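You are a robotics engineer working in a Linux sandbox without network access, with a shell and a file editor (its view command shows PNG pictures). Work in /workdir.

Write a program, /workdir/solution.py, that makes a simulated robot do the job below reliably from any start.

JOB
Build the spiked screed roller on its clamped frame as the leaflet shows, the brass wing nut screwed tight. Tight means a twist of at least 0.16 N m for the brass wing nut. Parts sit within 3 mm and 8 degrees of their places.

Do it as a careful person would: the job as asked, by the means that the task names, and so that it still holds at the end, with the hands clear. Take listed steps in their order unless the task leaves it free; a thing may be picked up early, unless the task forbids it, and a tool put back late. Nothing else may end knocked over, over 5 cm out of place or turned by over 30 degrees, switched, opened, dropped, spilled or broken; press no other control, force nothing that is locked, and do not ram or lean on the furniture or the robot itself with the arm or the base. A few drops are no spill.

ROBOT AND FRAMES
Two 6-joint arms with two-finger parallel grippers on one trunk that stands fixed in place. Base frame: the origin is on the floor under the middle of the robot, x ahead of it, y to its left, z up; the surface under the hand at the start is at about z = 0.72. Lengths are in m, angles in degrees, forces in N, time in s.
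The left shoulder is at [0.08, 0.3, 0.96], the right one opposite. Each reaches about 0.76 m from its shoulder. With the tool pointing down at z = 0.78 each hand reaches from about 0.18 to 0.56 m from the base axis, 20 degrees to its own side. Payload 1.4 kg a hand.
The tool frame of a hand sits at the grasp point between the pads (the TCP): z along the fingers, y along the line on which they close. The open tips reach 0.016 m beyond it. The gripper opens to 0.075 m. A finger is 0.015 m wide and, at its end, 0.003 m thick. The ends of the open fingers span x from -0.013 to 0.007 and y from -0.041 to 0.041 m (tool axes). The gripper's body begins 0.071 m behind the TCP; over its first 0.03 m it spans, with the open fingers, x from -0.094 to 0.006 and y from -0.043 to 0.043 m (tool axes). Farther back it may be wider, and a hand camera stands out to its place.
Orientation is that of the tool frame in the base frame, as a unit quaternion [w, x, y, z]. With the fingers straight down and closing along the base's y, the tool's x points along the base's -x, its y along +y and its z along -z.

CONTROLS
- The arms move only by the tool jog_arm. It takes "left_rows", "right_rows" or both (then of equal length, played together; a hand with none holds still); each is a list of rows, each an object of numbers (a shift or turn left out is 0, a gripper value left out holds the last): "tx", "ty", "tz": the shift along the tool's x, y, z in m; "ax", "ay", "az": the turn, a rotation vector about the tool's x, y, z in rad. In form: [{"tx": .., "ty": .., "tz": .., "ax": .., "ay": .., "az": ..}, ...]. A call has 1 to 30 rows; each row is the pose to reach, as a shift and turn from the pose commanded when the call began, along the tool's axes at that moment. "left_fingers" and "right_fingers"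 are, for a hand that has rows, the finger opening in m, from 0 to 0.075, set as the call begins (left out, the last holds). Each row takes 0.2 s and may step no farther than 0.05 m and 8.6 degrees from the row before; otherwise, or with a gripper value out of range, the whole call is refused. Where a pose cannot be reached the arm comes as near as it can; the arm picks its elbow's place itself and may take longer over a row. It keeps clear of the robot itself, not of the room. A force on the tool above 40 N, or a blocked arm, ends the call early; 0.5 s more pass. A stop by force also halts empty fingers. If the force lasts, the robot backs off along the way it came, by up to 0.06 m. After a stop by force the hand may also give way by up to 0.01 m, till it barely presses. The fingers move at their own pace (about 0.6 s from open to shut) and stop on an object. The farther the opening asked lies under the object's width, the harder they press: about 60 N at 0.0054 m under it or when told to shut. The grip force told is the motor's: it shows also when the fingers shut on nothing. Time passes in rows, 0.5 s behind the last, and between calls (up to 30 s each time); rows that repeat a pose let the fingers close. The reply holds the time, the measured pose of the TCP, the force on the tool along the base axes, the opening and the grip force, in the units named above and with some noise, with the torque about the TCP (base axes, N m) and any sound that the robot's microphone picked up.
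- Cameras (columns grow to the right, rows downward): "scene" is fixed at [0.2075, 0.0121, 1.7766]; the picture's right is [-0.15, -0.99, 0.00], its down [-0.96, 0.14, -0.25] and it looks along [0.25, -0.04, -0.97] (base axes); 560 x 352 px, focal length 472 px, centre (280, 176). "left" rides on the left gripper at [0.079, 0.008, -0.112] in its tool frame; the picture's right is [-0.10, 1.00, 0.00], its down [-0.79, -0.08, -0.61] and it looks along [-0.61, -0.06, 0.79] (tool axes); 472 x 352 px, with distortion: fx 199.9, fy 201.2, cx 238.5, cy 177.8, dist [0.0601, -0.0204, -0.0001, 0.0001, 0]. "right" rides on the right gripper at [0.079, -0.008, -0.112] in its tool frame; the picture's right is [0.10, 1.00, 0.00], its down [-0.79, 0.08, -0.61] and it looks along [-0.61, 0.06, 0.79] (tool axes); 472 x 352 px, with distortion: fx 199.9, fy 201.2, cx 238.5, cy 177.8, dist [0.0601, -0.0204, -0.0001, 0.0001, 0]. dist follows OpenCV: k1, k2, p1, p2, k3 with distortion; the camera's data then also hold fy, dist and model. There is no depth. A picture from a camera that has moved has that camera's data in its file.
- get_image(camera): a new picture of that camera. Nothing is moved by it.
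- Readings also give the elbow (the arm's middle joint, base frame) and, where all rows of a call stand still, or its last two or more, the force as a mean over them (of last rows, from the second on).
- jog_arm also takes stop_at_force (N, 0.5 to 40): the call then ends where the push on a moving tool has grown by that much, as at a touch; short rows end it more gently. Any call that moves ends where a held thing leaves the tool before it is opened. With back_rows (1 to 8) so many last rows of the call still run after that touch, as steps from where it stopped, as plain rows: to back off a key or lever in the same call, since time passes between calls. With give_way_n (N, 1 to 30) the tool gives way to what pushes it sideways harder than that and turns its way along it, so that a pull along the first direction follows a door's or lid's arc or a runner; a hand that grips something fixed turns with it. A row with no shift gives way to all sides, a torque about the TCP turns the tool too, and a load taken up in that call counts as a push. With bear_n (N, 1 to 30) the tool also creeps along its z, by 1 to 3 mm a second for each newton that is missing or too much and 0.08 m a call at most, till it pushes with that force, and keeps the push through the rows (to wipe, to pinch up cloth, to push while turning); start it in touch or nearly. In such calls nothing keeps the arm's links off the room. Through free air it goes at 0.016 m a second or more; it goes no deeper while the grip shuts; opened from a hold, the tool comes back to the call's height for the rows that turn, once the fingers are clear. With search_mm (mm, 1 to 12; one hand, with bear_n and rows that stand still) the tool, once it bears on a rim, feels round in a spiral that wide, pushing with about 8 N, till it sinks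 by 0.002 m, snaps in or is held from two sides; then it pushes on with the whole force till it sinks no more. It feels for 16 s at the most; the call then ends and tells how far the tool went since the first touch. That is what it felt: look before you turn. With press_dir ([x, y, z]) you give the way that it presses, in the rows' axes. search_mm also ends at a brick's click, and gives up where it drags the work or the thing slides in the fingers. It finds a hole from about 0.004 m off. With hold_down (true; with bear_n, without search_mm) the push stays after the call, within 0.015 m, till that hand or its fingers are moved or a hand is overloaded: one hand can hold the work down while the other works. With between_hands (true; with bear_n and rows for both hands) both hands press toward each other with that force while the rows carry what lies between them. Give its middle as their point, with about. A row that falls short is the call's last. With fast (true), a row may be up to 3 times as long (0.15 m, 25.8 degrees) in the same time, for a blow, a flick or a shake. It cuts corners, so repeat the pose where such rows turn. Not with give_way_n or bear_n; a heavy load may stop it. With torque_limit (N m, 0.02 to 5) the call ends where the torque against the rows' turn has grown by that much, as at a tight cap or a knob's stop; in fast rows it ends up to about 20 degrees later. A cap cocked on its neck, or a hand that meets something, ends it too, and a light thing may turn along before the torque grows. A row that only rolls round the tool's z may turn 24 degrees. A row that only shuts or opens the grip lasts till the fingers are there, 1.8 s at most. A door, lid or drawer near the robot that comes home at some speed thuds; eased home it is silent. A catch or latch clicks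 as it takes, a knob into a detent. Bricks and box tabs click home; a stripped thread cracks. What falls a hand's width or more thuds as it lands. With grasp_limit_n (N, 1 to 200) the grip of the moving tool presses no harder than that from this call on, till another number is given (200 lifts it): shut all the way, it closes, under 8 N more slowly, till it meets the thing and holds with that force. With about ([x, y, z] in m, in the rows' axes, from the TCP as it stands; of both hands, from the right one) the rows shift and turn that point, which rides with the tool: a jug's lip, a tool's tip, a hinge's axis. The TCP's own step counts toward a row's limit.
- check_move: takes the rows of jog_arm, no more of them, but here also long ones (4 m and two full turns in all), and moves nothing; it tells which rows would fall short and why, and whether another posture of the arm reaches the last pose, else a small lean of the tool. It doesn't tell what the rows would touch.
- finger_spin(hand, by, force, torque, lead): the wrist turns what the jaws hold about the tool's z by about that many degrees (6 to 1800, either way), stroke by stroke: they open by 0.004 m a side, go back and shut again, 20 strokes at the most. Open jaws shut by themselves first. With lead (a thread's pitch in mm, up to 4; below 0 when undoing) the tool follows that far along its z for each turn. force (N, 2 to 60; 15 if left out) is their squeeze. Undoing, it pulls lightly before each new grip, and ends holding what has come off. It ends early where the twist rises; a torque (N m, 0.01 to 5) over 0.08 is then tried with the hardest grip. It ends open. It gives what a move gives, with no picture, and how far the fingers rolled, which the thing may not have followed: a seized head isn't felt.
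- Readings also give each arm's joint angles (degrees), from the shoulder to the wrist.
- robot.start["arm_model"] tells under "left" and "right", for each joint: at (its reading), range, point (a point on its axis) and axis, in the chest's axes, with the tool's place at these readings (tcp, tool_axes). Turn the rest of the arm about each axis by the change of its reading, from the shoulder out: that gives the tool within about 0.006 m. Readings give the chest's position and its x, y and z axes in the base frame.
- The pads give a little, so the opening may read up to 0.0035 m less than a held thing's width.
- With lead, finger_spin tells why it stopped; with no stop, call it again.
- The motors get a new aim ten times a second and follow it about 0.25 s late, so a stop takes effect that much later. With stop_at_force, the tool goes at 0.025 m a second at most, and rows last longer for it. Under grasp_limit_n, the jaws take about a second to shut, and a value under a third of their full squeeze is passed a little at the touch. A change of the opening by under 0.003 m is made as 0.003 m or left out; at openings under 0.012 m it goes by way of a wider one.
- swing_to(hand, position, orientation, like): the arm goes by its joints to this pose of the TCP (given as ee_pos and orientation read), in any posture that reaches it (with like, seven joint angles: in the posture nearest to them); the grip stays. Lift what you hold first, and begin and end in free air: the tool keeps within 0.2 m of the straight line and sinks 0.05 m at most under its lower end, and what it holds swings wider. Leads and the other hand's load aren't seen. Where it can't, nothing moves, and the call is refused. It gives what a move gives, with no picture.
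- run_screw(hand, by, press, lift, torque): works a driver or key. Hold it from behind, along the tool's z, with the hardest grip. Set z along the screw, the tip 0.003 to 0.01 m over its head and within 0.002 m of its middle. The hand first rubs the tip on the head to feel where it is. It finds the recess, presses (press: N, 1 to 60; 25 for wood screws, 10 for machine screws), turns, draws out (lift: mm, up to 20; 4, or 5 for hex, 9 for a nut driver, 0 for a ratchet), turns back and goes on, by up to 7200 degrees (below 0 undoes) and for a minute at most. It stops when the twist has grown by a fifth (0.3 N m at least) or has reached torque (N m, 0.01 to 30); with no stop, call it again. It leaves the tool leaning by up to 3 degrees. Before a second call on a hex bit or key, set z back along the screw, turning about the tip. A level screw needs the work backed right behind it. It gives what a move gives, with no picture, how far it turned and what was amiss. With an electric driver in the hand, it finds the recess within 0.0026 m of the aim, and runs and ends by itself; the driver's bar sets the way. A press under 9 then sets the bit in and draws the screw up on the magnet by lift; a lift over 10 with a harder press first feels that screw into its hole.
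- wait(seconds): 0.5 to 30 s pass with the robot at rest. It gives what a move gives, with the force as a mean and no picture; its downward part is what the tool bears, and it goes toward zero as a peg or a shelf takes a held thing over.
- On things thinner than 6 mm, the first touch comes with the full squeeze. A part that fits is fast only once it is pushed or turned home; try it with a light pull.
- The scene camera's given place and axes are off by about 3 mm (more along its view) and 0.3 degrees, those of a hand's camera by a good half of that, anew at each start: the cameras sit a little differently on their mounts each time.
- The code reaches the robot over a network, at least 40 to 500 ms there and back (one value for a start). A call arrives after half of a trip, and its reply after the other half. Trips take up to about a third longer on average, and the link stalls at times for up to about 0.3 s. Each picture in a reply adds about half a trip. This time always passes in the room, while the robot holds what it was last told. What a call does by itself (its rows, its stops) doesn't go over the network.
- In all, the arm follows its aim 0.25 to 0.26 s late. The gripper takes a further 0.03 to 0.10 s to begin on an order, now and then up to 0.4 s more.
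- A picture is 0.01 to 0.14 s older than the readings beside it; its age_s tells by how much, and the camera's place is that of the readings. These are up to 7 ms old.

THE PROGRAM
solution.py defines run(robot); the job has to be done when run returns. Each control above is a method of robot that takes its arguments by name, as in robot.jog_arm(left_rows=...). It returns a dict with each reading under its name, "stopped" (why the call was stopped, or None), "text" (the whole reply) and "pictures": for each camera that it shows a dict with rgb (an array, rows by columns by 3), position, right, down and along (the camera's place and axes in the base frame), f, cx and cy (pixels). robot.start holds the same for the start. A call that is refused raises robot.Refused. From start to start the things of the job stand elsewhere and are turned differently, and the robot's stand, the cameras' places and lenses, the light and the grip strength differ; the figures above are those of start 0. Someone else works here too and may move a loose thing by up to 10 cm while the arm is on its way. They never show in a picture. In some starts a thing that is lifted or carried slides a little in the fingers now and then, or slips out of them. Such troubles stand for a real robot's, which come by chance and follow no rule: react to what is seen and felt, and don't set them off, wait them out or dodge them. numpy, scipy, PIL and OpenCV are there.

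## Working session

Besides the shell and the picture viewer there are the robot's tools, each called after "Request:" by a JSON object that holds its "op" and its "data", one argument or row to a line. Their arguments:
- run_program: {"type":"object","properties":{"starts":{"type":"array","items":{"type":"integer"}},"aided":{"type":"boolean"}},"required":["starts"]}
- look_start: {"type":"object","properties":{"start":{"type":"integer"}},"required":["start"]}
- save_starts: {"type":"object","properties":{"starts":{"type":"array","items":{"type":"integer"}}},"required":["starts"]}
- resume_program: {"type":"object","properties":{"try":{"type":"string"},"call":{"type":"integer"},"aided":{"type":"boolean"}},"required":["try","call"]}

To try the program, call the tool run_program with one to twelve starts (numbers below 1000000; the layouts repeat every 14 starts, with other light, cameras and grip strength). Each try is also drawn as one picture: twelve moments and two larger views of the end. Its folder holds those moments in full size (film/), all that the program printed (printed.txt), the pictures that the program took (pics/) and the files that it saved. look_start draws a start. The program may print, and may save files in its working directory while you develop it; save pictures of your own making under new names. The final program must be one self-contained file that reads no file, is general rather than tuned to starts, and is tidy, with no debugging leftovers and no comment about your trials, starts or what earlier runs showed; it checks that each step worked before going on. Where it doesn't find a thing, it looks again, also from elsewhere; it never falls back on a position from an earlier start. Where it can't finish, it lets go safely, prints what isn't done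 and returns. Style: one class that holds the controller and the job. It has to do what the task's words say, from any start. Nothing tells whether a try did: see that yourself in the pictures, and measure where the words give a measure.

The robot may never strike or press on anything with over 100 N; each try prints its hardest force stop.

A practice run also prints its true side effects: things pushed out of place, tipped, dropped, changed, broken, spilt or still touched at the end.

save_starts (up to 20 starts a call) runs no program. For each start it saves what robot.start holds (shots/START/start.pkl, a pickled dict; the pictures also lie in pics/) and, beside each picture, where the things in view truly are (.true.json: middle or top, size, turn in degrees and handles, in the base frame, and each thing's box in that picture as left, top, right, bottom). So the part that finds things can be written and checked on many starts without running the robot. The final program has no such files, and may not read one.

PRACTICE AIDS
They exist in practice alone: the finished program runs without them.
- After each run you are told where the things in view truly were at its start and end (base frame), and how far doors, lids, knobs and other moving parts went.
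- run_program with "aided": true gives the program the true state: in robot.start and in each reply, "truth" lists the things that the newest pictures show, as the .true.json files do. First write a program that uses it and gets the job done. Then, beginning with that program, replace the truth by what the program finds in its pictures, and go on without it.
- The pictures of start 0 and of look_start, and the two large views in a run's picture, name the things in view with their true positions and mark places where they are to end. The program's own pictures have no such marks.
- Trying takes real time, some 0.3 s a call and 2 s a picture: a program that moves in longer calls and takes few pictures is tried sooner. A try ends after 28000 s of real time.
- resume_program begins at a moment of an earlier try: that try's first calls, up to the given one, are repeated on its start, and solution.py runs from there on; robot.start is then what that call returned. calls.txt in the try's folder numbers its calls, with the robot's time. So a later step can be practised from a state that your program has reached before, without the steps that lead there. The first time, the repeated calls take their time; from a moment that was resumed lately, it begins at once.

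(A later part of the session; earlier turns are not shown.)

```bash
cd /workdir; cat src/c_control.py
```

```text
ORDER = ("disc", "core") + ("ring",) * 8 + ("disc", "collar", "nut")
PARKED = {hand: (np.array([0.19, 0.53 * SIDE[hand], 1.05]), tool(60 * DEG * SIDE[hand], 20 * DEG)) for hand in HANDS}
STRAIGHT_AHEAD = np.array([0.45, 0, TABLE])
SETBACKS_IN_A_ROW, SETBACKS_IN_ALL = 9, 20
WIDEST, LEEWAY, PEG_CLEAR = 0.075, 0.014, 0.035
FULL_GRIP, FIRM_GRIP, LIGHT_GRIP, GENTLE_GRIP, EMPTY = 200, 45, 30, 20, 0.001
NUT_SEAT, NUT_CLEAR, PITCH, TWIST = TIP - 0.0095, 0.056, 0.00125, 0.35
FIRST_STROKE, WING_PLAY, WING_REACH = 70 * DEG, 22 * DEG, 56 * DEG
PUSH = {"ring": 2.5, "disc": 2.5, "collar": 2.5, "core": 2.0}
STAR = ((0, 0), (1, 0), (-1, 0), (0.7, 0.7), (-0.7, -0.7), (0.7, -0.7), (-0.7, 0.7), (0, 1), (0, -1), (0, 0))
# Tries at the axle: how far ahead and aside of its measured place, and how many degrees a ring is turned.
RETRIES = ((0, 0, 0), (0, 0, 0), (0.003, 0, 6), (-0.003, 0, -6), (0, 0.0025, 0), (0, -0.0025, 0), (0.006, 0, 12), (-0.006, 0, -12))


class RollerBuilder:
    """Drives both arms in calibrated coordinates and does the job with them.

    A step that did not work raises RuntimeError.
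    """

    def __init__(self, robot):
        self.robot = robot
        self.reading = robot.start
        self.errors = dict.fromkeys(HANDS, ERROR_MEAN)
        self.command = {hand: self.read_pose(hand) for hand in HANDS}
        self.aim = {hand: self.pose(hand) for hand in HANDS}
        self.lead = {hand: np.zeros(3) for hand in HANDS}
        self.hand = None
        self.held = self.gripped = None
        self.frame = self.leaflet = self.block = None
        self.loose, self.bare_spots, self.built = [], [], []
        self.cleared = OWN_STRETCH
        self.key_yaw = 0.0
        self.felt_on = self.tight = False
        self.misses = 0
        self.chance = np.random.default_rng(0)

    # ------------------------------------------------------------ moving

    def read_pose(self, hand):
        R = Rotation.from_quat(np.roll(self.reading[hand + "_orientation"], -1)).as_matrix()
        return np.array(self.reading[hand + "_ee_pos"], float), R

    def as_true(self, hand, p, R):
        return corrected(hand, self.errors[hand], inverse(hand, p, R)[0], p, R)

    def as_read(self, hand, p, R):
        p_read, R_read = p, R
        for _ in range(3):
            p_true, R_true = self.as_true(hand, p_read, R_read)
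            p_read, R_read = p_read + p - p_true, R @ back(R_true) @ R_read
        return p_read, R_read

    def pose(self, hand):
        """Where the tool truly is."""
        return self.as_true(hand, *self.read_pose(hand))

    def take_pose(self, hand):
        """Goes on from where the hand is, as the robot does after a stop."""
        self.command[hand], self.aim[hand] = self.read_pose(hand), self.pose(hand)

    def opening(self, hand):
        return self.reading[hand + "_gripper_width"]

    def commands(self, hand, poses, step):
        """The commanded poses, a row apart, that lead through these true poses."""
        legs, last = [], self.command[hand]
        for p, R in poses:
            legs.append(between(last, self.as_read(hand, p + self.lead[hand], R), step))
            last = legs[-1][0][-1], legs[-1][1][-1]
        return np.concatenate([leg[0] for leg in legs]), np.concatenate([leg[1] for leg in legs])

    def rows(self, hand, p, R):
        p0, R0 = self.command[hand]
        return {hand + "_rows": [dict(zip(("tx", "ty", "tz", "ax", "ay", "az"), row))
                                 for row in np.c_[(p - p0) @ R0, turn_vector(R0.T @ R)].tolist()]}

    def follow(self, hand, poses, step=0.03, **options):
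        """Takes the tool through these poses. False if it was stopped on the way."""
        p, R = self.commands(hand, poses, step)
        for first in range(0, len(p), 30):
            ps, Rs = p[first:first + 30], R[first:first + 30]
            self.reading = self.robot.jog_arm(**self.rows(hand, ps, Rs), **options)
            if self.reading["stopped"]:
                self.take_pose(hand)
                return False
            self.command[hand] = ps[-1], Rs[-1]
        self.aim[hand] = poses[-1]
        return True

    def glide(self, hand, poses, step=0.03):
        """A move through free air."""
        if not self.follow(hand, poses, step):
            if "left the tool" in self.reading["stopped"]:
                self.held = None
            raise RuntimeError("a move was stopped: " + self.reading["stopped"])

    def shift(self, hand, by, step=0.01):
        p, R = self.aim[hand]
        self.glide(hand, [(p + by, R)], step)

    def settle(self, hand, within=0.001, tries=4):
        """Leads the soft arm by as much as it lags until it is where it was sent. Gives what is still missing."""
        for _ in range(tries):
            missing = self.aim[hand][0] - self.pose(hand)[0]
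            if length(missing * [1, 1, 0.5]) < within:
                break
            self.lead[hand] = (self.lead[hand] + 0.8 * missing.clip(-0.008, 0.008)).clip(-0.016, 0.016)
            self.glide(hand, [self.aim[hand]])
        return self.aim[hand][0] - self.pose(hand)[0]

    def grip(self, hand, opening, force=FULL_GRIP):
        still = [np.array([value] * 2) for value in self.command[hand]]
        self.reading = self.robot.jog_arm(**self.rows(hand, *still), grasp_limit_n=force,
                                          **{hand + "_fingers": float(min(opening, WIDEST))})
        if self.reading["stopped"]:
            self.command[hand] = self.read_pose(hand)
        return self.opening(hand)

    def swing(self, hand, p, R):
        """Goes by the joints, high above the table. False if the pose cannot be had."""
        read = self.as_read(hand, p, R)
        q, margin = inverse(hand, *read)
        if margin < 3 * DEG:
            return False
        q, sign = q / DEG, -SIDE[hand]
        try:
            self.reading = self.robot.swing_to(
                hand=hand, position=read[0].tolist(), orientation=np.roll(Rotation.from_matrix(read[1]).as_quat(), 1).tolist(),
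                like=np.array([sign * q[0], q[1], 0, q[2], q[3], sign * q[4] + 90, sign * q[5]]).tolist())
        except self.robot.Refused:
            return False
        self.command[hand], self.aim[hand] = read, (p, R)
        if self.reading["stopped"]:
            self.take_pose(hand)
        return not self.reading["stopped"]

    def rise(self, hand):
        """Lifts a hand from where it begins to above everything on the table, and parks it."""
        p, R = self.aim[hand]
        self.glide(hand, [(p + 0.05 * Z, R), (at_height(p - 0.04 * heading(tool_yaw(R)), 1.03), tool(tool_yaw(R), 25 * DEG))])
        self.swing(hand, *PARKED[hand])

    def travel(self, goal, then=()):
        """Takes the working hand to the goal on a clear way. False if it cannot get there or to the poses after it."""
        for way in itertools.islice(self.ways(self.hand, goal), 4):
            p, R = self.commands(self.hand, way + list(then), 0.03)
            some = np.unique(np.linspace(0, len(p) - 1, 30).round().astype(int))
            if "every row is in reach" in self.robot.check_move(**self.rows(self.hand, p[some], R[some]))["text"]:
                self.glide(self.hand, way)
                return True
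        return False

    def sidestep(self):
        """Moves the working hand a little, to where it has more room."""
        p, R = self.aim[self.hand]
        steps = 0.02 * box((-1, 0, 1), (-1, 0, 1), (0, 1))[np.arange(18) != 8]
        half, full = (self.room(self.hand, p + share * steps, np.broadcast_to(R, (len(steps), 3, 3)), self.opening(self.hand),
                                self.posts(), self.held) for share in (0.5, 1))
        ease = np.minimum.reduce([half.things + 0.005, full.things, full.body + 0.01, 0.2 * full.joints]) + 0.1 * steps[:, 2]
        self.shift(self.hand, steps[ease.argmax()])

    def use(self, hand):
        """Makes this the working hand, or with None neither; the other one is parked."""
        for _ in range(6):
            if self.hand in (None, hand) or self.travel(PARKED[self.hand]):
                self.hand = hand
                return
            self.sidestep()
        raise RuntimeError("there is no clear way to park the %s hand" % self.hand)

    # ------------------------------------------------------------ looking

    def look(self, hand):
        picture = self.robot.get_image(camera=hand)["pictures"][hand]
        view = make_view(hand, picture, inverse(hand, *self.read_pose(hand))[0], self.opening(hand))
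        self.place_camera(view)
        view.clear = clear_pixels(view)
        return view

    def place_camera(self, view):
        view.p, view.R = corrected_camera(view.camera, self.errors[view.camera], view.q, *view.read)

    def survey(self, centre, postures=SURVEY):
        """Pictures of the work from above by both hands, taken in postures that differ in every joint."""
        views = []
        for hand in HANDS:
            toward = bearing(centre - SHOULDER[hand])
            for swing, out, z, tilt, aside, roll in postures:
                swing += np.clip(toward / DEG, -30, 30) + self.chance.uniform(-5, 5)
                p = at_height(SHOULDER[hand] + out * heading(swing * DEG), z)
                yaw = bearing(centre + 0.25 * heading(toward) - p) + aside * DEG
                if self.swing(hand, p, tool(yaw, tilt * DEG) @ spin(2, roll * DEG)):
                    self.reading = self.robot.wait(seconds=0.5)
                    views.append(self.look(hand))
            self.swing(hand, *PARKED[hand])
        return views

    def recalibrate(self, views, marks, sightings, softness):
        self.errors, marks = adjust(self.errors, marks, sightings, softness)
        for view in views:
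            self.place_camera(view)
        return marks

    def calibrate(self, views):
        """Finds the arms' errors from where the rings show in the views."""
        looks = USUAL["ring"]
        middle = looks.height * Z
        blobs = [(view, project(view, peaks(evidence([view], looks.height, looks.cue), 12, 0.08) + middle)) for view in views]
        marks = rough_rings(views) + middle
        for gate in (30, 14, 6):
            sightings = []
            for view, pixels in blobs:
                gaps = length(project(view, marks)[:, None] - pixels)
                sightings += [(view, i, pixels[gaps[i].argmin()]) for i in range(len(marks))
                              if len(pixels) and gaps[i].min() < gate and gaps[:, gaps[i].argmin()].argmin() == i]
            marks = self.recalibrate(views, marks, sightings, gate / 10)
        rings = [fit_turning(nearest_views(views, p, 4), SHAPES["ring"], p, looks.rests, 0.002) for p in marks - middle]
        sightings = [(view, i, sighting(view, SHAPES["ring"], ring.p, ring.R, 0.002)) for i, ring in enumerate(rings)
                     for view in nearest_views(views, ring.p, 32) if ring.score > LEAST_SCORE["ring"]]
        sightings = [s for s in sightings if s[2] is not None]
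        marks = self.recalibrate(views, np.array([ring.p for ring in rings]), sightings, 0.3)
        for hand in HANDS:
            self.aim[hand] = self.as_true(hand, *self.command[hand])
            if sum(view.camera == hand and length(project(view, marks[i]) - pixel) < 0.6 for view, i, pixel in sightings) < 25:
                raise RuntimeError("the rings do not show well enough to calibrate the %s arm" % hand)

    def open_ground(self, without=None, plate=False):
        """A map of where a part may lie: before the leaflet and clear of the known parts, the axle and maybe its plate.

        It is less likely far to the sides, where the things of other jobs are.
        """
        x, y, _ = np.moveaxis((GRID - self.frame.p) @ self.frame.R, -1, 0)
        free = (x > -0.25) & (abs(y) < 0.48) & ((GRID - self.leaflet.p) @ self.leaflet.R[:, 0] < 0)
        free &= (np.hypot(x, y) > 0.02) & (plate | (abs(x - 0.03) > 0.05) | (abs(y) > 0.04))
        for thing in self.loose:
            if thing is not without:
                free &= apart(GRID, middle_of(thing)) > RADIUS[thing.kind] + 0.004
        return free * np.where(abs(y) < OWN_STRETCH + 0.03, 1, 0.55)

    def lacking(self, kind):
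        """How many of the parts of this kind that are still to be fitted have not been found."""
        return ORDER[len(self.built):].count(kind) - sum(thing.kind == kind for thing in self.loose)

    def take_stock(self, views):
        """Finds the parts that are still to be fitted. What is missing is sought again as it may lie after a fall."""
        self.loose, self.cleared = [], OWN_STRETCH
        for fallen, kind in itertools.product((False, True), USUAL):
            wanted = self.lacking(kind)
            guises = [USUAL[kind]] + [looks for looks in FALLEN if fallen and looks.kind == kind] if wanted else []
            found = [thing for looks in guises for thing in find(views, looks, wanted + 3, self.open_ground(plate=fallen))]
            for thing in sorted(found, key=lambda thing: -thing.likeness)[:1 if fallen else wanted]:
                if thing.likeness > 1:
                    self.loose.append(thing)
                    self.cleared = max(self.cleared, abs((thing.p - self.frame.p) @ self.frame.R[:, 1]) + 0.05)
                    if kind == "core" and not fallen:
                        self.block = thing.p

    def get_bearings(self):
        """Calibrates the arms and finds the frame and the parts."""
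        for hand in HANDS:
            if self.aim[hand][0][2] < 1.0:
                self.rise(hand)
        views = self.survey(STRAIGHT_AHEAD, SURVEY[::3])
        views += self.survey(rough_rings(views).mean(0))
        self.calibrate(views)
        frame = find_frame(views)
        if frame.score < 0.2:
            raise RuntimeError("the frame is not in sight")
        self.frame, self.leaflet = frame, find_leaflet(views, frame)
        self.take_stock(views + self.survey(frame.p - 0.1 * frame.R[:, 1], SURVEY[::3]))
        self.bare_spots = spots_among(self.frame, self.loose)

    def search(self):
        """Looks for the loose parts anew, from somewhat other places each time."""
        self.use(None)
        self.take_stock(self.survey(self.frame.p + self.chance.uniform(-0.1, 0.1, 3)))
```

```bash
cd /workdir; cat src/d_plan.py
```

```text
    # ------------------------------------------------------------ planning

    def seat(self):
        """The height at which the next part's foot comes to rest."""
        return TABLE + AXLE_SHOULDER + sum(HEIGHT[kind] for kind in self.built if kind not in ("core", "nut"))

    def posts(self, without=None, axle=True):
        posts = posts_of_frame(self.frame) + [post for thing in self.loose if thing is not without for post in posts_of(thing)]
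        if self.block is not None:
            posts += [(*self.block[:2], 0.04, TABLE, TABLE + BLOCK_HEIGHT)]
            if not (without and without.kind == "core" and upright(without)):
                posts += [(*self.block[:2], 0.005, TABLE, TABLE + 0.04)]
        if axle:
            x, y, _ = self.frame.p
            posts += [(x, y, 0.005, TABLE, TIP), (x, y, 0.029 if "ring" in self.built else 0.02, TABLE, self.seat())]
            if "core" in self.built:
                posts += [(x, y, 0.012, TABLE, CORE_TOP)]
            if "nut" in self.built:
                posts += [(x, y, 0.02, TABLE, TIP + HEIGHT["nut"])]
        return np.array(posts)

    def room(self, hand, p, R, opening, posts, held=None):
        """For each pose, how far the arm keeps from things, from its joints' limits and from the robot's body."""
        balls = hand_balls(hand, opening)
        if held:
            levels = np.linspace(0, HEIGHT[held.kind], 2 + int(HEIGHT[held.kind] / 0.02))
            rim = np.vstack([circle(RADIUS[held.kind], z, 8) for z in levels]) @ held.R.T + held.p
            balls = np.vstack([balls, np.c_[rim, np.zeros(len(rim))]])
        arm = arm_balls(hand, inverse(hand, p, R)[0])
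        points = np.hstack([balls[:, :3] @ back(R) + p[:, None], arm]).astype(np.float32)
        radii = np.r_[balls[:, 3], np.full(arm.shape[1], 0.034)]
        board = (points - self.leaflet.p) @ self.leaflet.R @ spin(1, LEAFLET_LEAN)
        beside = (points - self.frame.p) @ self.frame.R
        gaps = np.minimum.reduce([post_distance(points, posts.astype(np.float32)),
                                  box_distance(board, np.array([-0.007, -0.22, -0.1]), np.array([1, 0.22, 0.32])),
                                  np.maximum(self.cleared - abs(beside[..., 1]), beside[..., 2] - 0.021),
                                  np.where(radii > 0, beside[..., 2], 1)]) - radii
        read = self.as_read(hand, p, R)
        body = body_distance(points + (read[0] - p)[:, None]) - radii
        return Record(things=gaps.min(1), joints=inverse(hand, *read)[1], body=body.min(1))

    def burden(self, hand, ps, R, opening, posts, held=None):
        """For tools with the axes R, the strain in the worst of several places that each has to pass."""
        cost = np.zeros(len(R))
        for p in ps:
            cost[inverse(hand, p, R)[1] < -6 * DEG] = np.inf
        for p in ps:
            able = np.isfinite(cost)
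            if able.any():
                cost[able] = np.maximum(cost[able], strain(self.room(hand, p[able], R[able], opening, posts, held)))
        return cost

    def ways(self, hand, goal):
        """Clear ways from where the hand is to the goal, as lists of poses, the shortest first."""
        start, posts = self.aim[hand], self.posts()

        def room(p, R):
            return self.room(hand, p, R, self.opening(hand), posts, self.held)

        def stations(pose):
            p, R = pose
            yaw, reach = bearing(p - SHOULDER[hand]), apart(p, SHOULDER[hand])
            return [pose] + [(at_height(SHOULDER[hand] + out * heading(yaw), z), axes)
                             for z in (0.87, 0.99, 1.07) if z > p[2] - 0.03
                             for out in (reach, reach - 0.07, 0.34) for axes in (R, tool(yaw, 35 * DEG))]

        ends = np.array([start[0], goal[0]])
        at_ends = room(ends, np.array([start[1], goal[1]]))
        firsts, lasts, known = stations(start), stations(goal), {}

        def clear(a, b, gap):
            if (id(a), id(b)) not in known:
                p, R = between(a, b, 0.02)
                known[id(a), id(b)] = room(p, R), 0.15 * length(p[:, None] - ends) - 0.004
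            left, gain = known[id(a), id(b)]
            return ((left.things > (at_ends.things + gain).min(1).clip(None, gap)) & (left.joints > DEG)
                    & (left.body > (at_ends.body + gain).min(1).clip(None, gap - 0.01))).all()

        options = sorted(([start, a, b, goal] for a in firsts for b in lasts), key=lambda way: sum(map(effort, way, way[1:])))
        for gap, way in itertools.product((0.022, 0.012), options):
            if clear(start, way[1], gap) and clear(way[2], goal, gap) and clear(way[1], way[2], gap):
                yield [pose for before, pose in zip(way, way[1:]) if pose is not before] or [goal]

    def plan_fitting(self, hand, held):
        """The tool's axes for lowering the held part along the axle, and how low its foot can be brought.

        None if there are none. The nut needs room for its first clockwise stroke as well.
        """
        R = spin(2, self.key_yaw + np.arange(0, 360, 60 if held.kind == "ring" else 10) * DEG) @ held.R.T
        lowest = max(self.seat(), TIP - (held.p[2] + 0.052) / max(-held.R[2, 2], 0.1))
        over, low = (at_height(self.frame.p, z) - R @ held.p for z in (TIP + 0.03, lowest))
        opening, posts = WIDTH[held.kind] + LEEWAY, self.posts(axle=False)
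        cost = np.maximum(self.burden(hand, [low, over, low - 0.045 * heading(tool_yaw(R))], R, opening, posts),
                          self.burden(hand, [at_height(self.frame.p, TIP) - leaned(R) @ held.p], leaned(R), opening, posts))
        fall = lowest - self.seat()
        cost += fall / 0.03 + 10 * (fall > 0.075) + (wrap(tool_yaw(R) - bearing(self.frame.p - SHOULDER[hand])) / (30 * DEG)) ** 2
        if held.kind == "nut":
            cost += np.mean([np.roll(cost, k) for k in range(round(FIRST_STROKE / (10 * DEG)) + 1)], 0)
        best = (cost + effort(self.aim[hand], (over, R))).argmin()
        return Record(R=R[best], lowest=lowest, cost=cost[best]) if np.isfinite(cost[best]) else None

    def plan_turning(self):
        """The hands and tilts for turning the nut, each with the yaws between which it can swing, the widest first."""
        options = []
        for hand, tilt in itertools.product(HANDS, np.array([50, 45, 55, 60]) * DEG):
            middle, swings = bearing(self.frame.p - SHOULDER[hand]), np.arange(0, 85, 5) * DEG
            R = tool(middle + np.r_[swings, -swings], tilt)
            room = self.room(hand, around_hub(at_height(self.frame.p, NUT_SEAT), R), R, NUT_CLEAR, self.posts(axle=False))
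            free = ((room.joints > 6 * DEG) & (room.things > 0.008) & (room.body > 0.01)).reshape(2, -1)
            up, down = swings[np.maximum(free.cumprod(1).sum(1) - 1, 0)]
            options.append(Record(hand=hand, tilt=tilt, middle=middle, first=middle + up, last=middle - down))
        return sorted(options, key=lambda option: -round(min(option.first - option.last, 140 * DEG) + 0.1 * (option.hand == self.hand), 3))

    def plan_grasps(self, thing, uses=("fit", "raise", "shift")):
        """The ways to take the thing, the best first."""
        grasps, posts = [], self.posts(thing)
        lift = PEG_CLEAR if thing.kind == "core" and upright(thing) else 0.003
        for style, hand in itertools.product(grip_styles(thing), HANDS):
            if style.use not in uses:
                continue
            yaws, tilts = (a.ravel() for a in np.meshgrid(style.yaws, style.tilts))
            R, opening = tool(yaws, tilts), min(style.span + LEEWAY, WIDEST)
            ahead = heading(yaws) * np.copysign(1, tilts)[:, None]
            p = gripping(style.point, R, TABLE)
            cost = self.burden(hand, [p, p + lift * Z], R, opening, posts) + effort(self.aim[hand], (p, R))
            able = np.flatnonzero(np.isfinite(cost))
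            if not len(able):
                continue
            backs = np.array([0.0, 0.03, 0.06, -0.03])
            readies = [p[able] + max(lift, 0.025) * Z - back * ahead[able] for back in backs]
            views = [ready + 0.055 * Z - np.copysign(0.03, back) * ahead[able] for ready, back in zip(readies, backs)]
            ways = np.array([self.burden(hand, [view, ready, (view + ready) / 2, (ready + p[able]) / 2], R[able], opening, posts)
                             + 10 * abs(back) for ready, view, back in zip(readies, views, backs)])
            fittings = {}
            for n, (i, way) in enumerate(zip(able, ways.argmin(0))):
                held, use = in_hand(style.part, p[i], R[i]), style.use
                total = cost[i] + 0.5 * ways[way, n] + (tilts[i] > 47 * DEG) + style.cost
                if use == "fit":
                    key = tilts[i], thing.kind == "ring" and round(yaws[i] / DEG) % 60
                    if key not in fittings:
                        fittings[key] = self.plan_fitting(hand, held)
                    use = "fit" if fittings[key] else "shift"
                    total += fittings[key].cost if fittings[key] else 0
                if np.isfinite(total) and use in uses:
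                    grasps.append(Record(thing=thing, hand=hand, use=use, held=held, width=style.width, opening=opening,
                                         leeway=0.008 if use == "shift" else 0.004, deep=style.deep,
                                         cost=total + 12 * (use == "shift"), R=R[i], p=p[i], lift=lift,
                                         ready=readies[way][n], view=views[way][n], onward=np.zeros(3)))
        return sorted(grasps, key=lambda grasp: grasp.cost)

    def plan_drags(self, thing, manner):
        """The ways to move the thing along the table to where it can be gripped, the best first.

        "pinch": between the fingers; "hook": with a corner of the closed fingertips on it, in its bore if that is upright;
        "push": from beside it. Closed fingers may be rolled onto their side, and are then low enough to reach under the handle.
        """
        drags, posts, middle, radius = [], self.posts(thing), middle_of(thing), RADIUS[thing.kind]
        opening, rolls, run_ups, price = {"pinch": (2 * radius + 0.008, (0,), (0,), 8),
                                          "hook": (0.0, (-45, 45), (0.002,), 11 if upright(thing) else 17),
                                          "push": (0.0, (0, -45, 45, -90, 90), radius + np.array([-0.006, 0.002, 0.01]), 11)}[manner]
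        yaws, tilts, rolls, run_ups = (box(np.arange(0, 360, 10), (20, 35, 50, 62), rolls, run_ups) * [DEG, DEG, DEG, 1]).T
        R = tool(yaws, tilts) @ spin(2, rolls)
        corner = apply(R, np.outer(0.0085 * np.cos(rolls).round() - 0.0035, X) - np.outer(0.003 * np.sign(rolls), Y) + 0.016 * Z)
        own = np.array([(x, y, 0.001, TABLE, z) for x, y, z in np.vstack(SHAPES[thing.kind][0].pieces) @ thing.R.T + thing.p])
        top = 2 * middle[2] - TABLE
        moves = self.chance.permutation(self.bare_spots - at_height(middle, TABLE))
        gaps = post_distance(at_height(middle, TABLE + 0.003) + moves[:, None] * np.linspace(0, 1, 8)[:, None], posts)
        free = gaps.min(1) >= np.minimum(gaps[:, 0], radius + 0.004)
        for move, hand in itertools.product(moves[free & (abs(length(moves) - 0.075) < 0.04)][:16], HANDS):
            above = at_height(middle, top) - np.outer(run_ups, move / length(move)) - corner
            p = {"pinch": gripping(middle, R, TABLE), "hook": above, "push": above + (TABLE + 0.002 - top) * Z}[manner]
            ready = above + 0.012 * Z
            view = ready + 0.06 * Z * np.cos(tilts)[:, None] - 0.07 * heading(yaws) * np.sin(tilts)[:, None]
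            cost = self.burden(hand, [p, ready, (ready + view) / 2, view, p + move / 2, p + move, view + move], R, opening, posts)
            able = np.isfinite(cost)
            if manner != "hook" and able.any():
                cost[able] += ((0.006 - self.room(hand, p[able], R[able], opening, own).things) / 0.001).clip(0) ** 2
            i = (cost + effort(self.aim[hand], (p, R))).argmin()
            if able.any():
                place, thing.p = thing.p, thing.p + move
                then = min((grasp.cost for grasp in self.plan_grasps(thing)), default=40)
                thing.p = place
                drags.append(Record(thing=thing, hand=hand, use="drag", opening=opening, R=R[i], p=p[i], ready=ready[i], view=view[i],
                                    onward=move, press=2.5 if manner == "hook" else 0.5,
                                    cost=price + cost[i] + 0.5 * then + 20 * length(move)))
        return sorted(drags, key=lambda drag: drag.cost)

    def plan_set_down(self, hand, held, stand_up):
        """Poses at which to let go of the held part so that it can be taken better, the best first."""
        now = self.aim[hand][1]
        rise = (tool(0, TILTS) @ held.R)[:, 2, 2]
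        askew = np.arccos(rise.clip(-1, 1)) if stand_up or (now @ held.R)[2, 2] > 0.7 else abs(np.arcsin(rise.clip(-1, 1)))
        tilt = TILTS[(askew + 0.3 * abs(TILTS - tool_tilt(now))).argmin()]
        posts = self.posts()
        spots = self.bare_spots[post_distance(self.bare_spots + 0.003 * Z, posts) > RADIUS[held.kind] + 0.025]
        spots, yaws = spots[self.chance.integers(len(spots), size=600)], self.chance.uniform(-np.pi, np.pi, 600)
        R = tool(yaws, tilt)
        lowest = (R[0, 2] @ np.vstack([np.vstack(SHAPES[held.kind][0].pieces) @ held.R.T + held.p, FINGER_CORNERS]).T).min()
        p = spots - R @ middle_of(held)
        p[:, 2] = TABLE + 0.0015 - lowest
        cost = self.burden(hand, [p, p + 0.06 * Z], R, self.opening(hand) + LEEWAY, posts)
        options = []
        for i in np.flatnonzero(cost < np.percentile(cost[np.isfinite(cost)], 60) + 0.5)[:24] if np.isfinite(cost).any() else ():
            lands = landed(in_room(held, p[i], R[i]))
            onward = self.plan_grasps(lands, ("fit", "raise"))
            options.append(Record(p=p[i], R=R[i], lands=lands, cost=cost[i] + (onward[0].cost if onward else 100)))
        return sorted(options, key=lambda option: option.cost)
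```

```bash
cd /workdir; sed -n 1,260p src/e_job.py
```

```text
    # ------------------------------------------------------------ taking parts

    def forget(self, thing):
        self.loose = [other for other in self.loose if other is not thing]

    def approach(self, things):
        """Brings a hand to where it can look at one of these things and take it. Gives the grasp.

        After misses it chooses more freely, so as not to repeat them.
        """
        plans = [self.plan_grasps(thing) for thing in things]
        if not any(grasp.cost + self.misses ** 2 < 18 for plan in plans for grasp in plan):
            plans += [self.plan_drags(thing, manner) for thing in things[:2] for manner in ("pinch", "hook", "push")
                      if thing.kind != "core" or not upright(thing)]
        ranked = [(grasp.cost + rank / 4 + self.chance.uniform(0, self.misses ** 2), grasp) for plan in plans
                  for rank, grasp in enumerate(plan) if rank & (rank + 1) == 0]
        for _, grasp in sorted(ranked, key=lambda entry: entry[0])[:16]:
            self.use(grasp.hand)
            if abs(self.opening(grasp.hand) - grasp.opening) > 0.003:
                self.grip(grasp.hand, grasp.opening)
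            if self.travel((grasp.view, grasp.R), then=[(p, grasp.R) for p in (grasp.ready, grasp.p, grasp.p + grasp.onward)]):
                return grasp
        raise RuntimeError("the %s cannot be reached" % things[0].kind)

    def locate(self, grasp):
        """Measures the part with the hand's camera and lets the grasp follow. False if it has to be planned anew."""
        thing, view = grasp.thing, self.look(self.hand)
        kind, turns = thing.kind, [3 * DEG * Z] * (thing.kind in KEYED or not upright(thing))
        if kind == "nut" and abs(thing.R[2, 2]) < 0.2:
            turns.append(12 * DEG * thing.R[:, 2])
        found = fit([view], SHAPES[kind], thing.p, thing.R, freedom([0.0025 * X, 0.0025 * Y], turns), (2, 1, 0.5), 0.002)
        if found.score < 1.4 * LEAST_SCORE[kind] or kind == "nut":
            allowed = self.open_ground(thing) * (apart(GRID, thing.p) < 0.13)
            other = max(find([view], USUAL[kind], 2, allowed), key=lambda other: other.score, default=found)
            found = other if other.score > 1.1 * found.score else found
        if found.score < LEAST_SCORE[kind]:
            raise RuntimeError("the %s is not where it was" % kind)
        turning, moved = turn_vector(found.R @ thing.R.T), apart(found.p, thing.p)
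        turn = spin(2, turning[2])
        grasp.p, grasp.ready, grasp.view = (found.p + turn @ (p - thing.p) for p in (grasp.p, grasp.ready, grasp.view))
        grasp.R, thing.p, thing.R = turn @ grasp.R, found.p, found.R
        return moved < 0.007 and abs(turning[2]) < 12 * DEG and length(turning) < 25 * DEG

    def pick_up(self, grasp):
        """Takes the part, after a last look from close by. False if it is not there or not felt in the fingers."""
        hand, thing, R = grasp.hand, grasp.thing, grasp.R
        self.glide(hand, [(grasp.ready, R)])
        self.settle(hand, 0.002, 2)
        in_sight = heading(tool_yaw(R)) if tool_tilt(R) < 15 * DEG else Z
        found = fit([self.look(hand)], SHAPES[thing.kind], thing.p, thing.R, freedom([0.0015 * R[:, 1], 0.0015 * in_sight]))
        taken = found.score > 0.7 * LEAST_SCORE[thing.kind]
        if taken:
            self.glide(hand, [(grasp.p + (found.p - thing.p) * [1, 1, 0], R)], 0.01)
            taken, p = length(self.settle(hand)) < 0.005, self.aim[hand][0]
        if taken:
            if grasp.deep:
                self.glide(hand, [strained(hand, (p - 0.003 * Z, R), p + 0.016 * R[:, 2], -Z)])
            missing = p - self.pose(hand)[0]
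            width = self.grip(hand, 0, GENTLE_GRIP if grasp.deep else FULL_GRIP)
            taken = max(grasp.width - grasp.leeway, EMPTY) < width < grasp.width + grasp.leeway
        if not taken:
            self.lead[hand] = np.zeros(3)
            self.grip(hand, grasp.opening)
            self.glide(hand, [(grasp.ready, R), (grasp.view, R)], 0.015)
            return False
        self.forget(thing)
        self.held = self.gripped = Record(kind=thing.kind, p=grasp.held.p + missing @ R * [1, 0, 1], R=grasp.held.R)
        self.glide(hand, [(p + grasp.lift * Z, R)], 0.01)
        self.glide(hand, [(grasp.ready, R), (grasp.view, R)], 0.015)
        return True

    def drag(self, grasp):
        """Brings the fingertips down around, onto or beside the part and moves it along the table."""
        hand, R, end = grasp.hand, grasp.R, grasp.p + grasp.onward
        self.glide(hand, [(grasp.ready, R)], 0.015)
        self.settle(hand)
        pressed = [strained(hand, (p, R), p + 0.016 * R[:, 2], -grasp.press * Z) for p in (grasp.p, end)]
        self.glide(hand, [(grasp.p, R), pressed[0]], 0.005)
        self.grip(hand, 0, GENTLE_GRIP)
        self.follow(hand, [pressed[1], (end, R)], 0.005)
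        self.grip(hand, grasp.opening)
        grasp.thing.p = grasp.thing.p + grasp.onward
        self.glide(hand, [(p + grasp.onward, R) for p in (grasp.ready, grasp.view)], 0.01)

    def check_grip(self):
        if self.opening(self.hand) < EMPTY:
            raise RuntimeError("the %s has left the fingers" % self.held.kind)

    def measure_held(self, view):
        """Finds how the part sits in the fingers. False if it has slid far from where it was gripped."""
        self.check_grip()
        kind, (p, R) = self.held.kind, self.pose(self.hand)
        if self.opening(self.hand) < 0.008:
            return kind == "nut"
        part = in_room(self.gripped, p, R)
        twists = [2 * DEG * part.R[:, 2]] * (kind in KEYED)
        found = fit([view], SHAPES[kind], part.p, part.R, freedom([0.001 * R[:, 1], 0.0015 * Z], twists), stiffness=0.01)
        steady = found.score > HELD_SCORE[kind]
        if not steady:
            ways = freedom([0.001 * R[:, 1], 0.005 * R[:, 0], 0.005 * R[:, 2]], [8 * DEG * R[:, 1]] + twists,
                           part.p - p - 0.012 * R[:, 2])
            other = fit([view], SHAPES[kind], part.p, part.R, ways, (3, 1.3, 0.5), 0.01)
            steady = other.score < 1.2 * found.score and found.score > 0.7 * HELD_SCORE[kind]
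            found = found if steady else other
        found.kind = kind
        self.held = in_hand(found, p, R)
        return steady

    def let_go(self):
        """Opens the fingers. Gives where the part was let go."""
        hand = self.hand
        part, self.held = in_room(self.held, *self.pose(hand)), None
        self.grip(hand, max(self.opening(hand), 0.01) + LEEWAY)
        return part

    def back_off(self):
        """Draws the open fingers away from the axle, or up from the table."""
        p, R = self.aim[self.hand]
        at_axle = apart(p, self.frame.p) < 0.04
        self.shift(self.hand, 0.02 * Z - 0.045 * heading(tool_yaw(R)) if at_axle else max(TABLE + 0.08 - p[2], 0) * Z, 0.015)

    def set_down(self, stand_up=False):
        """Puts the held part on a bare spot of the table, turned so that it can be taken well."""
        hand = self.hand
        for spot in self.plan_set_down(hand, self.held, stand_up)[:8]:
            if self.travel((spot.p + 0.06 * Z, spot.R), then=[(spot.p, spot.R)]):
                self.glide(hand, [(spot.p + 0.012 * Z, spot.R)], 0.015)
                self.settle(hand, 0.002, 2)
                if self.follow(hand, [(spot.p, spot.R)], 0.004):
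                    self.settle(hand, 0.001, 2)
                self.loose.append(landed(self.let_go()))
                return self.back_off()
        raise RuntimeError("there is no place to put the %s down" % self.held.kind)

    def fetch(self, kind):
        """Gets a part of this kind into a hand, held so that it can go onto the axle."""
        things = [thing for thing in self.loose if thing.kind == kind]
        for _ in range(14):
            if not things:
                raise RuntimeError("no %s is in sight" % kind)
            grasp = self.approach(things)
            things = [grasp.thing]
            if not self.locate(grasp):
                continue
            if grasp.use == "drag":
                self.drag(grasp)
                self.misses += 0.5
                continue
            if not self.pick_up(grasp):
                self.misses += 1
                continue
            if grasp.use == "fit":
                return
            if grasp.use == "raise":
                self.measure_held(self.look(self.hand))
            self.set_down(grasp.use == "raise")
            things = self.loose[-1:]
        raise RuntimeError("the %s cannot be taken in a useful way" % kind)

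    # ------------------------------------------------------------ fitting parts

    def foot(self):
        """Where the held part's foot is."""
        return in_room(self.held, *self.pose(self.hand)).p

    def holding(self, foot, R, force=(0, 0, 0)):
        """Where to send the tool to have the held part's foot there, pushing with this force (ahead, aside, up)."""
        return strained(self.hand, (foot - R @ self.held.p, R), foot, spin(2, tool_yaw(R)) @ force)

    def sight_axle(self, view):
        """Where the axle stands, as this view shows it."""
        bare = max(self.seat(), CORE_TOP if "core" in self.built else TIP - 0.04)
        shape = solid([cylinder(0.004, bare - TABLE, AXLE_TIP, 16)])
        across = heading(bearing(self.frame.p - view.p) + np.pi / 2)
        return fit([view], shape, self.frame.p, self.frame.R, freedom([0.0015 * across]), stiffness=0.01).p

    def sight_core(self, view, axle):
        """Corrects the core's turn, which is known from the last part that went on, if the view shows it otherwise."""
        ways = freedom([0.001 * view.R[:, 0], 0.001 * Z], [5 * DEG * Z])
        top = max((fit([view], solid([hexagon(0.02, 0)]), at_height(axle, CORE_TOP), spin(2, self.key_yaw + turn * DEG), ways)
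                   for turn in (0, -15, 15, 30)), key=lambda found: found.score)
        if top.score > 0.28 and abs(wrap(bearing(top.R[:, 0]) - self.key_yaw, 60 * DEG)) > 7 * DEG:
            self.key_yaw = bearing(top.R[:, 0])

    def line_up(self, doubtful=False):
        """Holds the part over the axle's tip and measures both by eye. Gives the plan for fitting it, and the axle's place."""
        hand, kind = self.hand, self.held.kind
        over = at_height(self.frame.p, TIP + 0.015 + 0.4 * RADIUS[kind])
        plan = self.plan_fitting(hand, self.held)
        for _ in range(3):
            if not plan or not self.travel(self.holding(over, plan.R), then=[
                    self.holding(over, leaned(plan.R)), self.holding(at_height(over, plan.lowest), plan.R)]):
                break
            self.settle(hand, 0.0015, 2)
            view = self.look(hand)
            if not self.measure_held(view) and kind != "core":
                raise RuntimeError("the %s has slid in the fingers" % kind)
            axle = self.sight_axle(view)
            if kind == "ring" and doubtful:
                self.sight_core(view, axle)
            before, plan = plan, self.plan_fitting(hand, self.held)
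            if plan and length(turn_vector(before.R.T @ plan.R)) < 13 * DEG:
                return plan, axle
        raise RuntimeError("the %s cannot be held over the axle" % kind)

    def sweep(self, mouth, R):
        """Wipes the part, its far edge raised, across `mouth` until its hole hooks on, and rights it."""
        hand, ahead = self.hand, heading(tool_yaw(R))
        start, down = mouth - 0.0035 * ahead, PUSH[self.held.kind]
        self.glide(hand, [self.holding(at_height(mouth - 0.002 * ahead, self.foot()[2]), leaned(R)),
                          self.holding(start + 0.006 * Z, leaned(R))], 0.008)
        self.settle(hand, 0.001, 2)
        path = [self.holding(start + 0.005 * (1 - s) * Z, leaned(R), (0.25 * s * s * down, 0, -s * s * down))
                for s in np.linspace(0.2, 1, 5)]
        path += [self.holding(start + 0.0075 * s * ahead, leaned(R), ((0.25 + 0.75 * s) * down, 0, -down))
                 for s in np.linspace(0, 1, 14)]
        path += [self.holding(mouth + (0.001 + 0.003 * s) * ahead, leaned(R, s), ((1 + s) * down / 2, 0, s - 1 - down))
                 for s in np.linspace(1, 0, 8)]
        self.glide(hand, path)

    def rock(self, R, pushes, down):
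        """Presses the part down where it is while pushing it to these sides in turn. Gives where its foot is then."""
        foot = self.foot()
        self.glide(self.hand, [self.holding(foot, R, (2.5 * ahead, 2.5 * aside, -down)) for ahead, aside in pushes], 0.015)
        return self.foot()

    def slide_on(self, mouth, plan):
        """Works the part down the axle as far as the hand can take it. False if the axle is not felt to hold it."""
        for _ in range(3):
            if self.foot()[2] > mouth[2] - 0.011:
                self.rock(plan.R, STAR, 3)
        if self.foot()[2] > mouth[2] - 0.006:
            return False
        ends = [self.rock(plan.R, [(0, aside)], 0.5) for aside in (1, -1)]
        if apart(*ends) > 0.011:
            return False
        centre, catches = np.mean(ends, 0), 0
        while catches < 3 and self.foot()[2] > plan.lowest + 0.003:
            before = self.foot()[2]
            goal = at_height(centre, max(before - 0.025, plan.lowest - 0.001))
            self.glide(self.hand, [self.holding(goal, plan.R, (0, 0, -0.5))], 0.006)
            if self.foot()[2] > max((before + goal[2]) / 2, plan.lowest + 0.003):
                self.rock(plan.R, STAR, 3)
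            catches = catches + 1 if self.foot()[2] > before - 0.003 else 0
        self.glide(self.hand, [self.holding(at_height(centre, self.foot()[2]), plan.R)])
        return True

    def lift_off(self):
        """Takes the held part straight up until it is clear of the axle."""
        p, R = self.pose(self.hand)
        self.glide(self.hand, [(p, R), (p + max(TIP + 0.025 - self.foot()[2], 0) * Z, R)], 0.008)

    def leave_on(self):
        """Lets go of the part on the axle and notes how it is turned."""
        part, self.felt_on = self.let_go(), True
        self.back_off()
        if part.kind in KEYED:
            self.key_yaw = bearing(part.R[:, 0])
```

```bash
cd /workdir; sed -n 261,510p src/e_job.py
```

```text
    def put_on(self):
        """Feels the held part onto the axle, takes it down as far as the hand can go and lets go."""
        kind = self.held.kind
        for tries, (ahead, aside, twist) in enumerate(RETRIES):
            plan, axle = self.line_up(tries + self.misses > 1)
            plan.R = spin(2, twist * DEG * (kind == "ring")) @ plan.R
            mouth = at_height(axle, CORE_TOP if kind == "ring" else TIP) + spin(2, tool_yaw(plan.R)) @ [ahead, aside, 0]
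            self.sweep(mouth, plan.R)
            if self.slide_on(mouth, plan):
                return self.leave_on()
            self.lift_off()
        raise RuntimeError("the %s does not go onto the axle" % kind)

    def rake(self, start, R):
        """Rubs the level nut from side to side on the axle's tip while moving it ahead, so that its bore drops on.

        The push to each side is learned from how far the last stroke to that side went.
        """
        hand, axes = self.hand, spin(2, tool_yaw(R))
        self.glide(hand, [self.holding(at_height(start, self.foot()[2]), R), self.holding(start + 0.006 * Z, R)], 0.008)
        self.settle(hand, 0.001, 2)
        self.glide(hand, [self.holding(start + 0.005 * (1 - s) * Z, R, (0.8 * s * s, 0, -2 * s * s)) for s in np.linspace(0.15, 1, 7)])
        pushes = {side: np.array([0.8, 0.3 * side]) for side in (-1, 1)}
        for way, side in zip(np.linspace(-0.001, 0.008, 22).clip(0), itertools.cycle(pushes)):
            goal = start + axes @ [way, 0.003 * side, 0]
            self.glide(hand, [self.holding(goal, R, (*pushes[side], -2))], 0.006)
            pushes[side] = (pushes[side] + 110 * ((goal - self.foot()) @ axes)[:2]).clip(-1.25, 1.25)
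            if self.foot()[2] < start[2] - 0.008:
                break

    def screw_on(self, tip):
        """Turns the nut on the axle's tip while pressing it down. False if a pull then lifts it off."""
        hand, foot = self.hand, self.foot()
        if foot[2] < tip[2] - 0.008 and apart(foot, tip) > 0.007:
            return False
        p, R = self.pose(hand)
        self.glide(hand, [strained(hand, (tip + turn @ (p - tip), turn @ R), tip, -2.5 * Z)
                          for turn in spin(2, -np.linspace(0, FIRST_STROKE, 16))])
        p, R = self.pose(hand)
        self.glide(hand, [strained(hand, (p, R), tip, 3 * Z)], 0.004)
        if self.pose(hand)[0][2] > p[2] + 0.009:
            return False
        self.glide(hand, [(p, R)], 0.004)
        return True

    def start_nut(self):
        """Gets the held nut onto its thread and lets go. Every try draws it a little farther out of the fingers."""
        for behind in (0.0035, 0.005, 0.007):
            plan, axle = self.line_up()
            tip = at_height(axle, TIP)
            self.rake(tip - behind * heading(tool_yaw(plan.R)), plan.R)
            if self.screw_on(tip):
                self.check_grip()
                return self.leave_on()
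            self.lift_off()
        raise RuntimeError("the nut does not take its thread")

    # ------------------------------------------------------------ checking the stack

    def inspect(self, level):
        """Pictures of the axle at this height, each from another place."""
        self.use(self.hand or min(HANDS, key=lambda hand: apart(SHOULDER[hand], self.frame.p)))
        for aside, above in ((0, 0.05), (30, 0.05), (-30, 0.05), (0, 0.1), (-15, 0.14)):
            yaw = bearing(self.frame.p - SHOULDER[self.hand]) + aside * DEG
            if self.travel((at_height(self.frame.p - 0.07 * heading(yaw), level + above), tool(yaw, 35 * DEG))):
                yield self.look(self.hand)

    def sight_fitted(self, view, kind, level, turn=0.0):
        """The best fit of this part on the axle, about this height and turned about so far from how it was left."""
        across = heading(bearing(self.frame.p - view.p) + np.pi / 2)
        ways = freedom([0.001 * across, 0.0015 * Z], [4 * DEG * Z] * (kind in KEYED))
        shape = SHAPES[kind][:1] if kind == "core" else SHAPES[kind]
        return fit([view], shape, at_height(self.frame.p, level), spin(2, self.key_yaw + turn), ways)

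    def shows_seated(self, view, kind, level):
        if kind == "ring":
            levels = TABLE + AXLE_SHOULDER + HEIGHT["disc"] + HEIGHT["ring"] * np.arange(0.5, 10)
            around = self.frame.p + 0.0125 * heading(bearing(view.p - self.frame.p) + np.linspace(-20, 20, 5) * DEG)
            probes = np.array([[at_height(p, z) for p in around] for z in levels])
            blue = blueness(view.rgb)
            shown = sample(blue - np.median(blue), project(view, probes)).mean(1) > 0.4
            return (shown == (np.arange(len(levels)) <= self.built.count("ring"))).all()
        found = self.sight_fitted(view, kind, level)
        return found.score > SEATED_SCORE[kind] and abs(found.p[2] - level) < 0.004 and apart(found.p, self.frame.p) < 0.0033

    def shows_on_axle(self, kind, *levels):
        """Whether a hand's camera shows this part on the axle with its foot at one of these levels."""
        views = self.inspect(levels[0] + min(HEIGHT[kind], 0.07))
        return any(self.shows_seated(view, kind, level) for view in views for level in levels)

    def is_seated(self, kind):
        return self.shows_on_axle(kind, *((TIP - 0.0025, NUT_SEAT) if kind == "nut" else (self.seat(),)))

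    # ------------------------------------------------------------ tightening

    def reach_nut(self):
        """Brings a hand up to the nut. Gives the plan for its strokes."""
        top, seat = at_height(self.frame.p, TIP), at_height(self.frame.p, NUT_SEAT)
        for plan in self.plan_turning():
            self.use(plan.hand)
            self.grip(plan.hand, NUT_CLEAR)
            poses = stroke(top, plan.tilt, plan.middle, plan.first)
            p, R = poses[0]
            if self.travel((p - 0.045 * heading(plan.middle) + 0.02 * Z, R), then=poses + stroke(seat, plan.tilt, plan.first, plan.last)):
                self.glide(plan.hand, poses[:1], 0.015)
                return plan
        raise RuntimeError("no hand can turn the nut")

    def sight_nut(self):
        """Where the nut's foot is and how its wings stand, seen from between the open fingers."""
        view = self.look(self.hand)
        fits = [self.sight_fitted(view, "nut", level, turn * DEG) for level in (TIP - 0.003, NUT_SEAT + 0.001)
                for turn in range(0, 180, 15)]
        found = max(fits, key=lambda found: found.score + 0.1 * (found.R[:, 0] @ heading(self.key_yaw)) ** 2)
        if found.score < SEATED_SCORE["nut"]:
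            raise RuntimeError("the nut does not show on the axle")
        return found.p, bearing(found.R[:, 0])

    def twist(self):
        return self.reading[self.hand + "_moment"][2]

    def holds_fast(self, foot, tilt, yaw, idle):
        """Twists the gripped nut on with a firmer grip. True if it withstands more than TWIST."""
        self.grip(self.hand, 0, FIRM_GRIP)
        for turn in np.arange(2, 13, 2) * DEG:
            self.glide(self.hand, stroke(foot, tilt, yaw - turn + DEG, yaw - turn))
            if self.twist() - idle > 1.5 * TWIST:
                return True
        return self.twist() - idle > TWIST

    def tighten(self):
        """Turns the nut by its hub, stroke by stroke, until it holds fast at the foot of its thread.

        Wings that stand more than WING_PLAY askew to the pads are pushed on by the closing fingers.
        """
        plan = self.reach_nut()
        hand, yaw, fast = plan.hand, plan.middle, False
        foot, self.key_yaw = self.sight_nut()
        for _ in range(60):
            wings = plan.first + WING_REACH - (plan.first + WING_REACH - self.key_yaw) % np.pi
            start = np.clip(wings + 10 * DEG, plan.last, plan.first)
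            self.glide(hand, stroke(foot, plan.tilt, yaw, start))
            self.settle(hand, 0.0015, 2)
            idle = self.twist()
            width = self.grip(hand, 0, LIGHT_GRIP)
            if width < 0.008:
                raise RuntimeError("the fingers missed the nut")
            free = self.twist() - idle < TWIST and self.follow(hand, stroke(foot, plan.tilt, start, plan.last), torque_limit=0.45)
            yaw = start + wrap(tool_yaw(self.pose(hand)[1]) - start)
            if not free or self.twist() - idle > 0.7 * TWIST:
                fast = self.holds_fast(foot, plan.tilt, yaw, idle)
                yaw = start + wrap(tool_yaw(self.pose(hand)[1]) - start)
            self.key_yaw = yaw + (np.pi / 2 if width > 0.03 else min(wings - start, WING_PLAY))
            foot[2] = max(foot[2] - PITCH * (wings - self.key_yaw) / (2 * np.pi), NUT_SEAT - 0.001)
            self.grip(hand, NUT_CLEAR)
            if fast:
                break
        self.back_off()
        if not fast or not self.shows_on_axle("nut", NUT_SEAT):
            raise RuntimeError("the nut is not tight at the foot of its thread")
        self.tight = True

    # ------------------------------------------------------------ the job

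    def free_hand(self):
        """Puts down what the working hand holds. False if it holds nothing."""
        hand = self.hand
        if not hand:
            return False
        self.lead[hand] = np.zeros(3)
        if self.held and self.grip(hand, 0, LIGHT_GRIP) < EMPTY:
            self.held = None
        if not self.held and self.opening(hand) > EMPTY and self.reading[hand + "_grasp_force"] > 5:
            self.grip(hand, max(self.opening(hand) + LEEWAY, NUT_CLEAR))
        if self.held and apart(self.foot(), self.frame.p) < 0.04:
            self.lift_off()
        else:
            self.back_off()
        self.take_pose(hand)
        if not self.held:
            return False
        self.set_down()
        return True

    def recover(self):
        """After a setback: frees the hand and finds out where the part in question is.

        It counts as on the axle if two of these hold: it was felt there, it shows there, it is not on the table.
        """
        if self.frame is None or self.free_hand():
            return
        if len(self.built) == len(ORDER):
            self.built, self.felt_on = self.built[:-1], True
        kind = ORDER[len(self.built)]
        signs = self.felt_on + self.is_seated(kind)
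        if signs < 2:
            self.search()
            signs += self.lacking(kind) > 0
        self.built += [kind] * (signs >= 2)
        self.felt_on = False

    def add(self, kind):
        self.fetch(kind)
        if kind == "nut":
            self.start_nut()
        else:
            self.put_on()
        if not self.is_seated(kind):
            raise RuntimeError("the %s does not show in its place" % kind)
        self.built.append(kind)
        self.misses, self.felt_on = 0, False

    def step(self):
        if self.frame is None:
            self.get_bearings()
        elif len(self.built) < len(ORDER):
            self.add(ORDER[len(self.built)])
        else:
            self.tighten()

    def build(self):
        """Works through the steps. The job is given up after too many setbacks."""
        in_a_row = in_all = 0
        while not self.tight and in_a_row < SETBACKS_IN_A_ROW and in_all < SETBACKS_IN_ALL:
            try:
                if in_a_row:
                    self.recover()
                self.step()
                in_a_row = 0
            except Exception as trouble:
                print("Setback:", trouble)
                in_a_row, in_all, self.misses = in_a_row + 1, in_all + 1, self.misses + 1
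        try:
            self.free_hand()
            self.use(None)
        except Exception as trouble:
            print("The hand could not be cleared away:", trouble)
        missing = ["fitting the " + kind for kind in ORDER[len(self.built):]] + ["tightening the nut"]
        print("The roller is built and its nut is tight." if self.tight else "Not done: " + ", ".join(missing))


def run(robot):
    RollerBuilder(robot).build()
```

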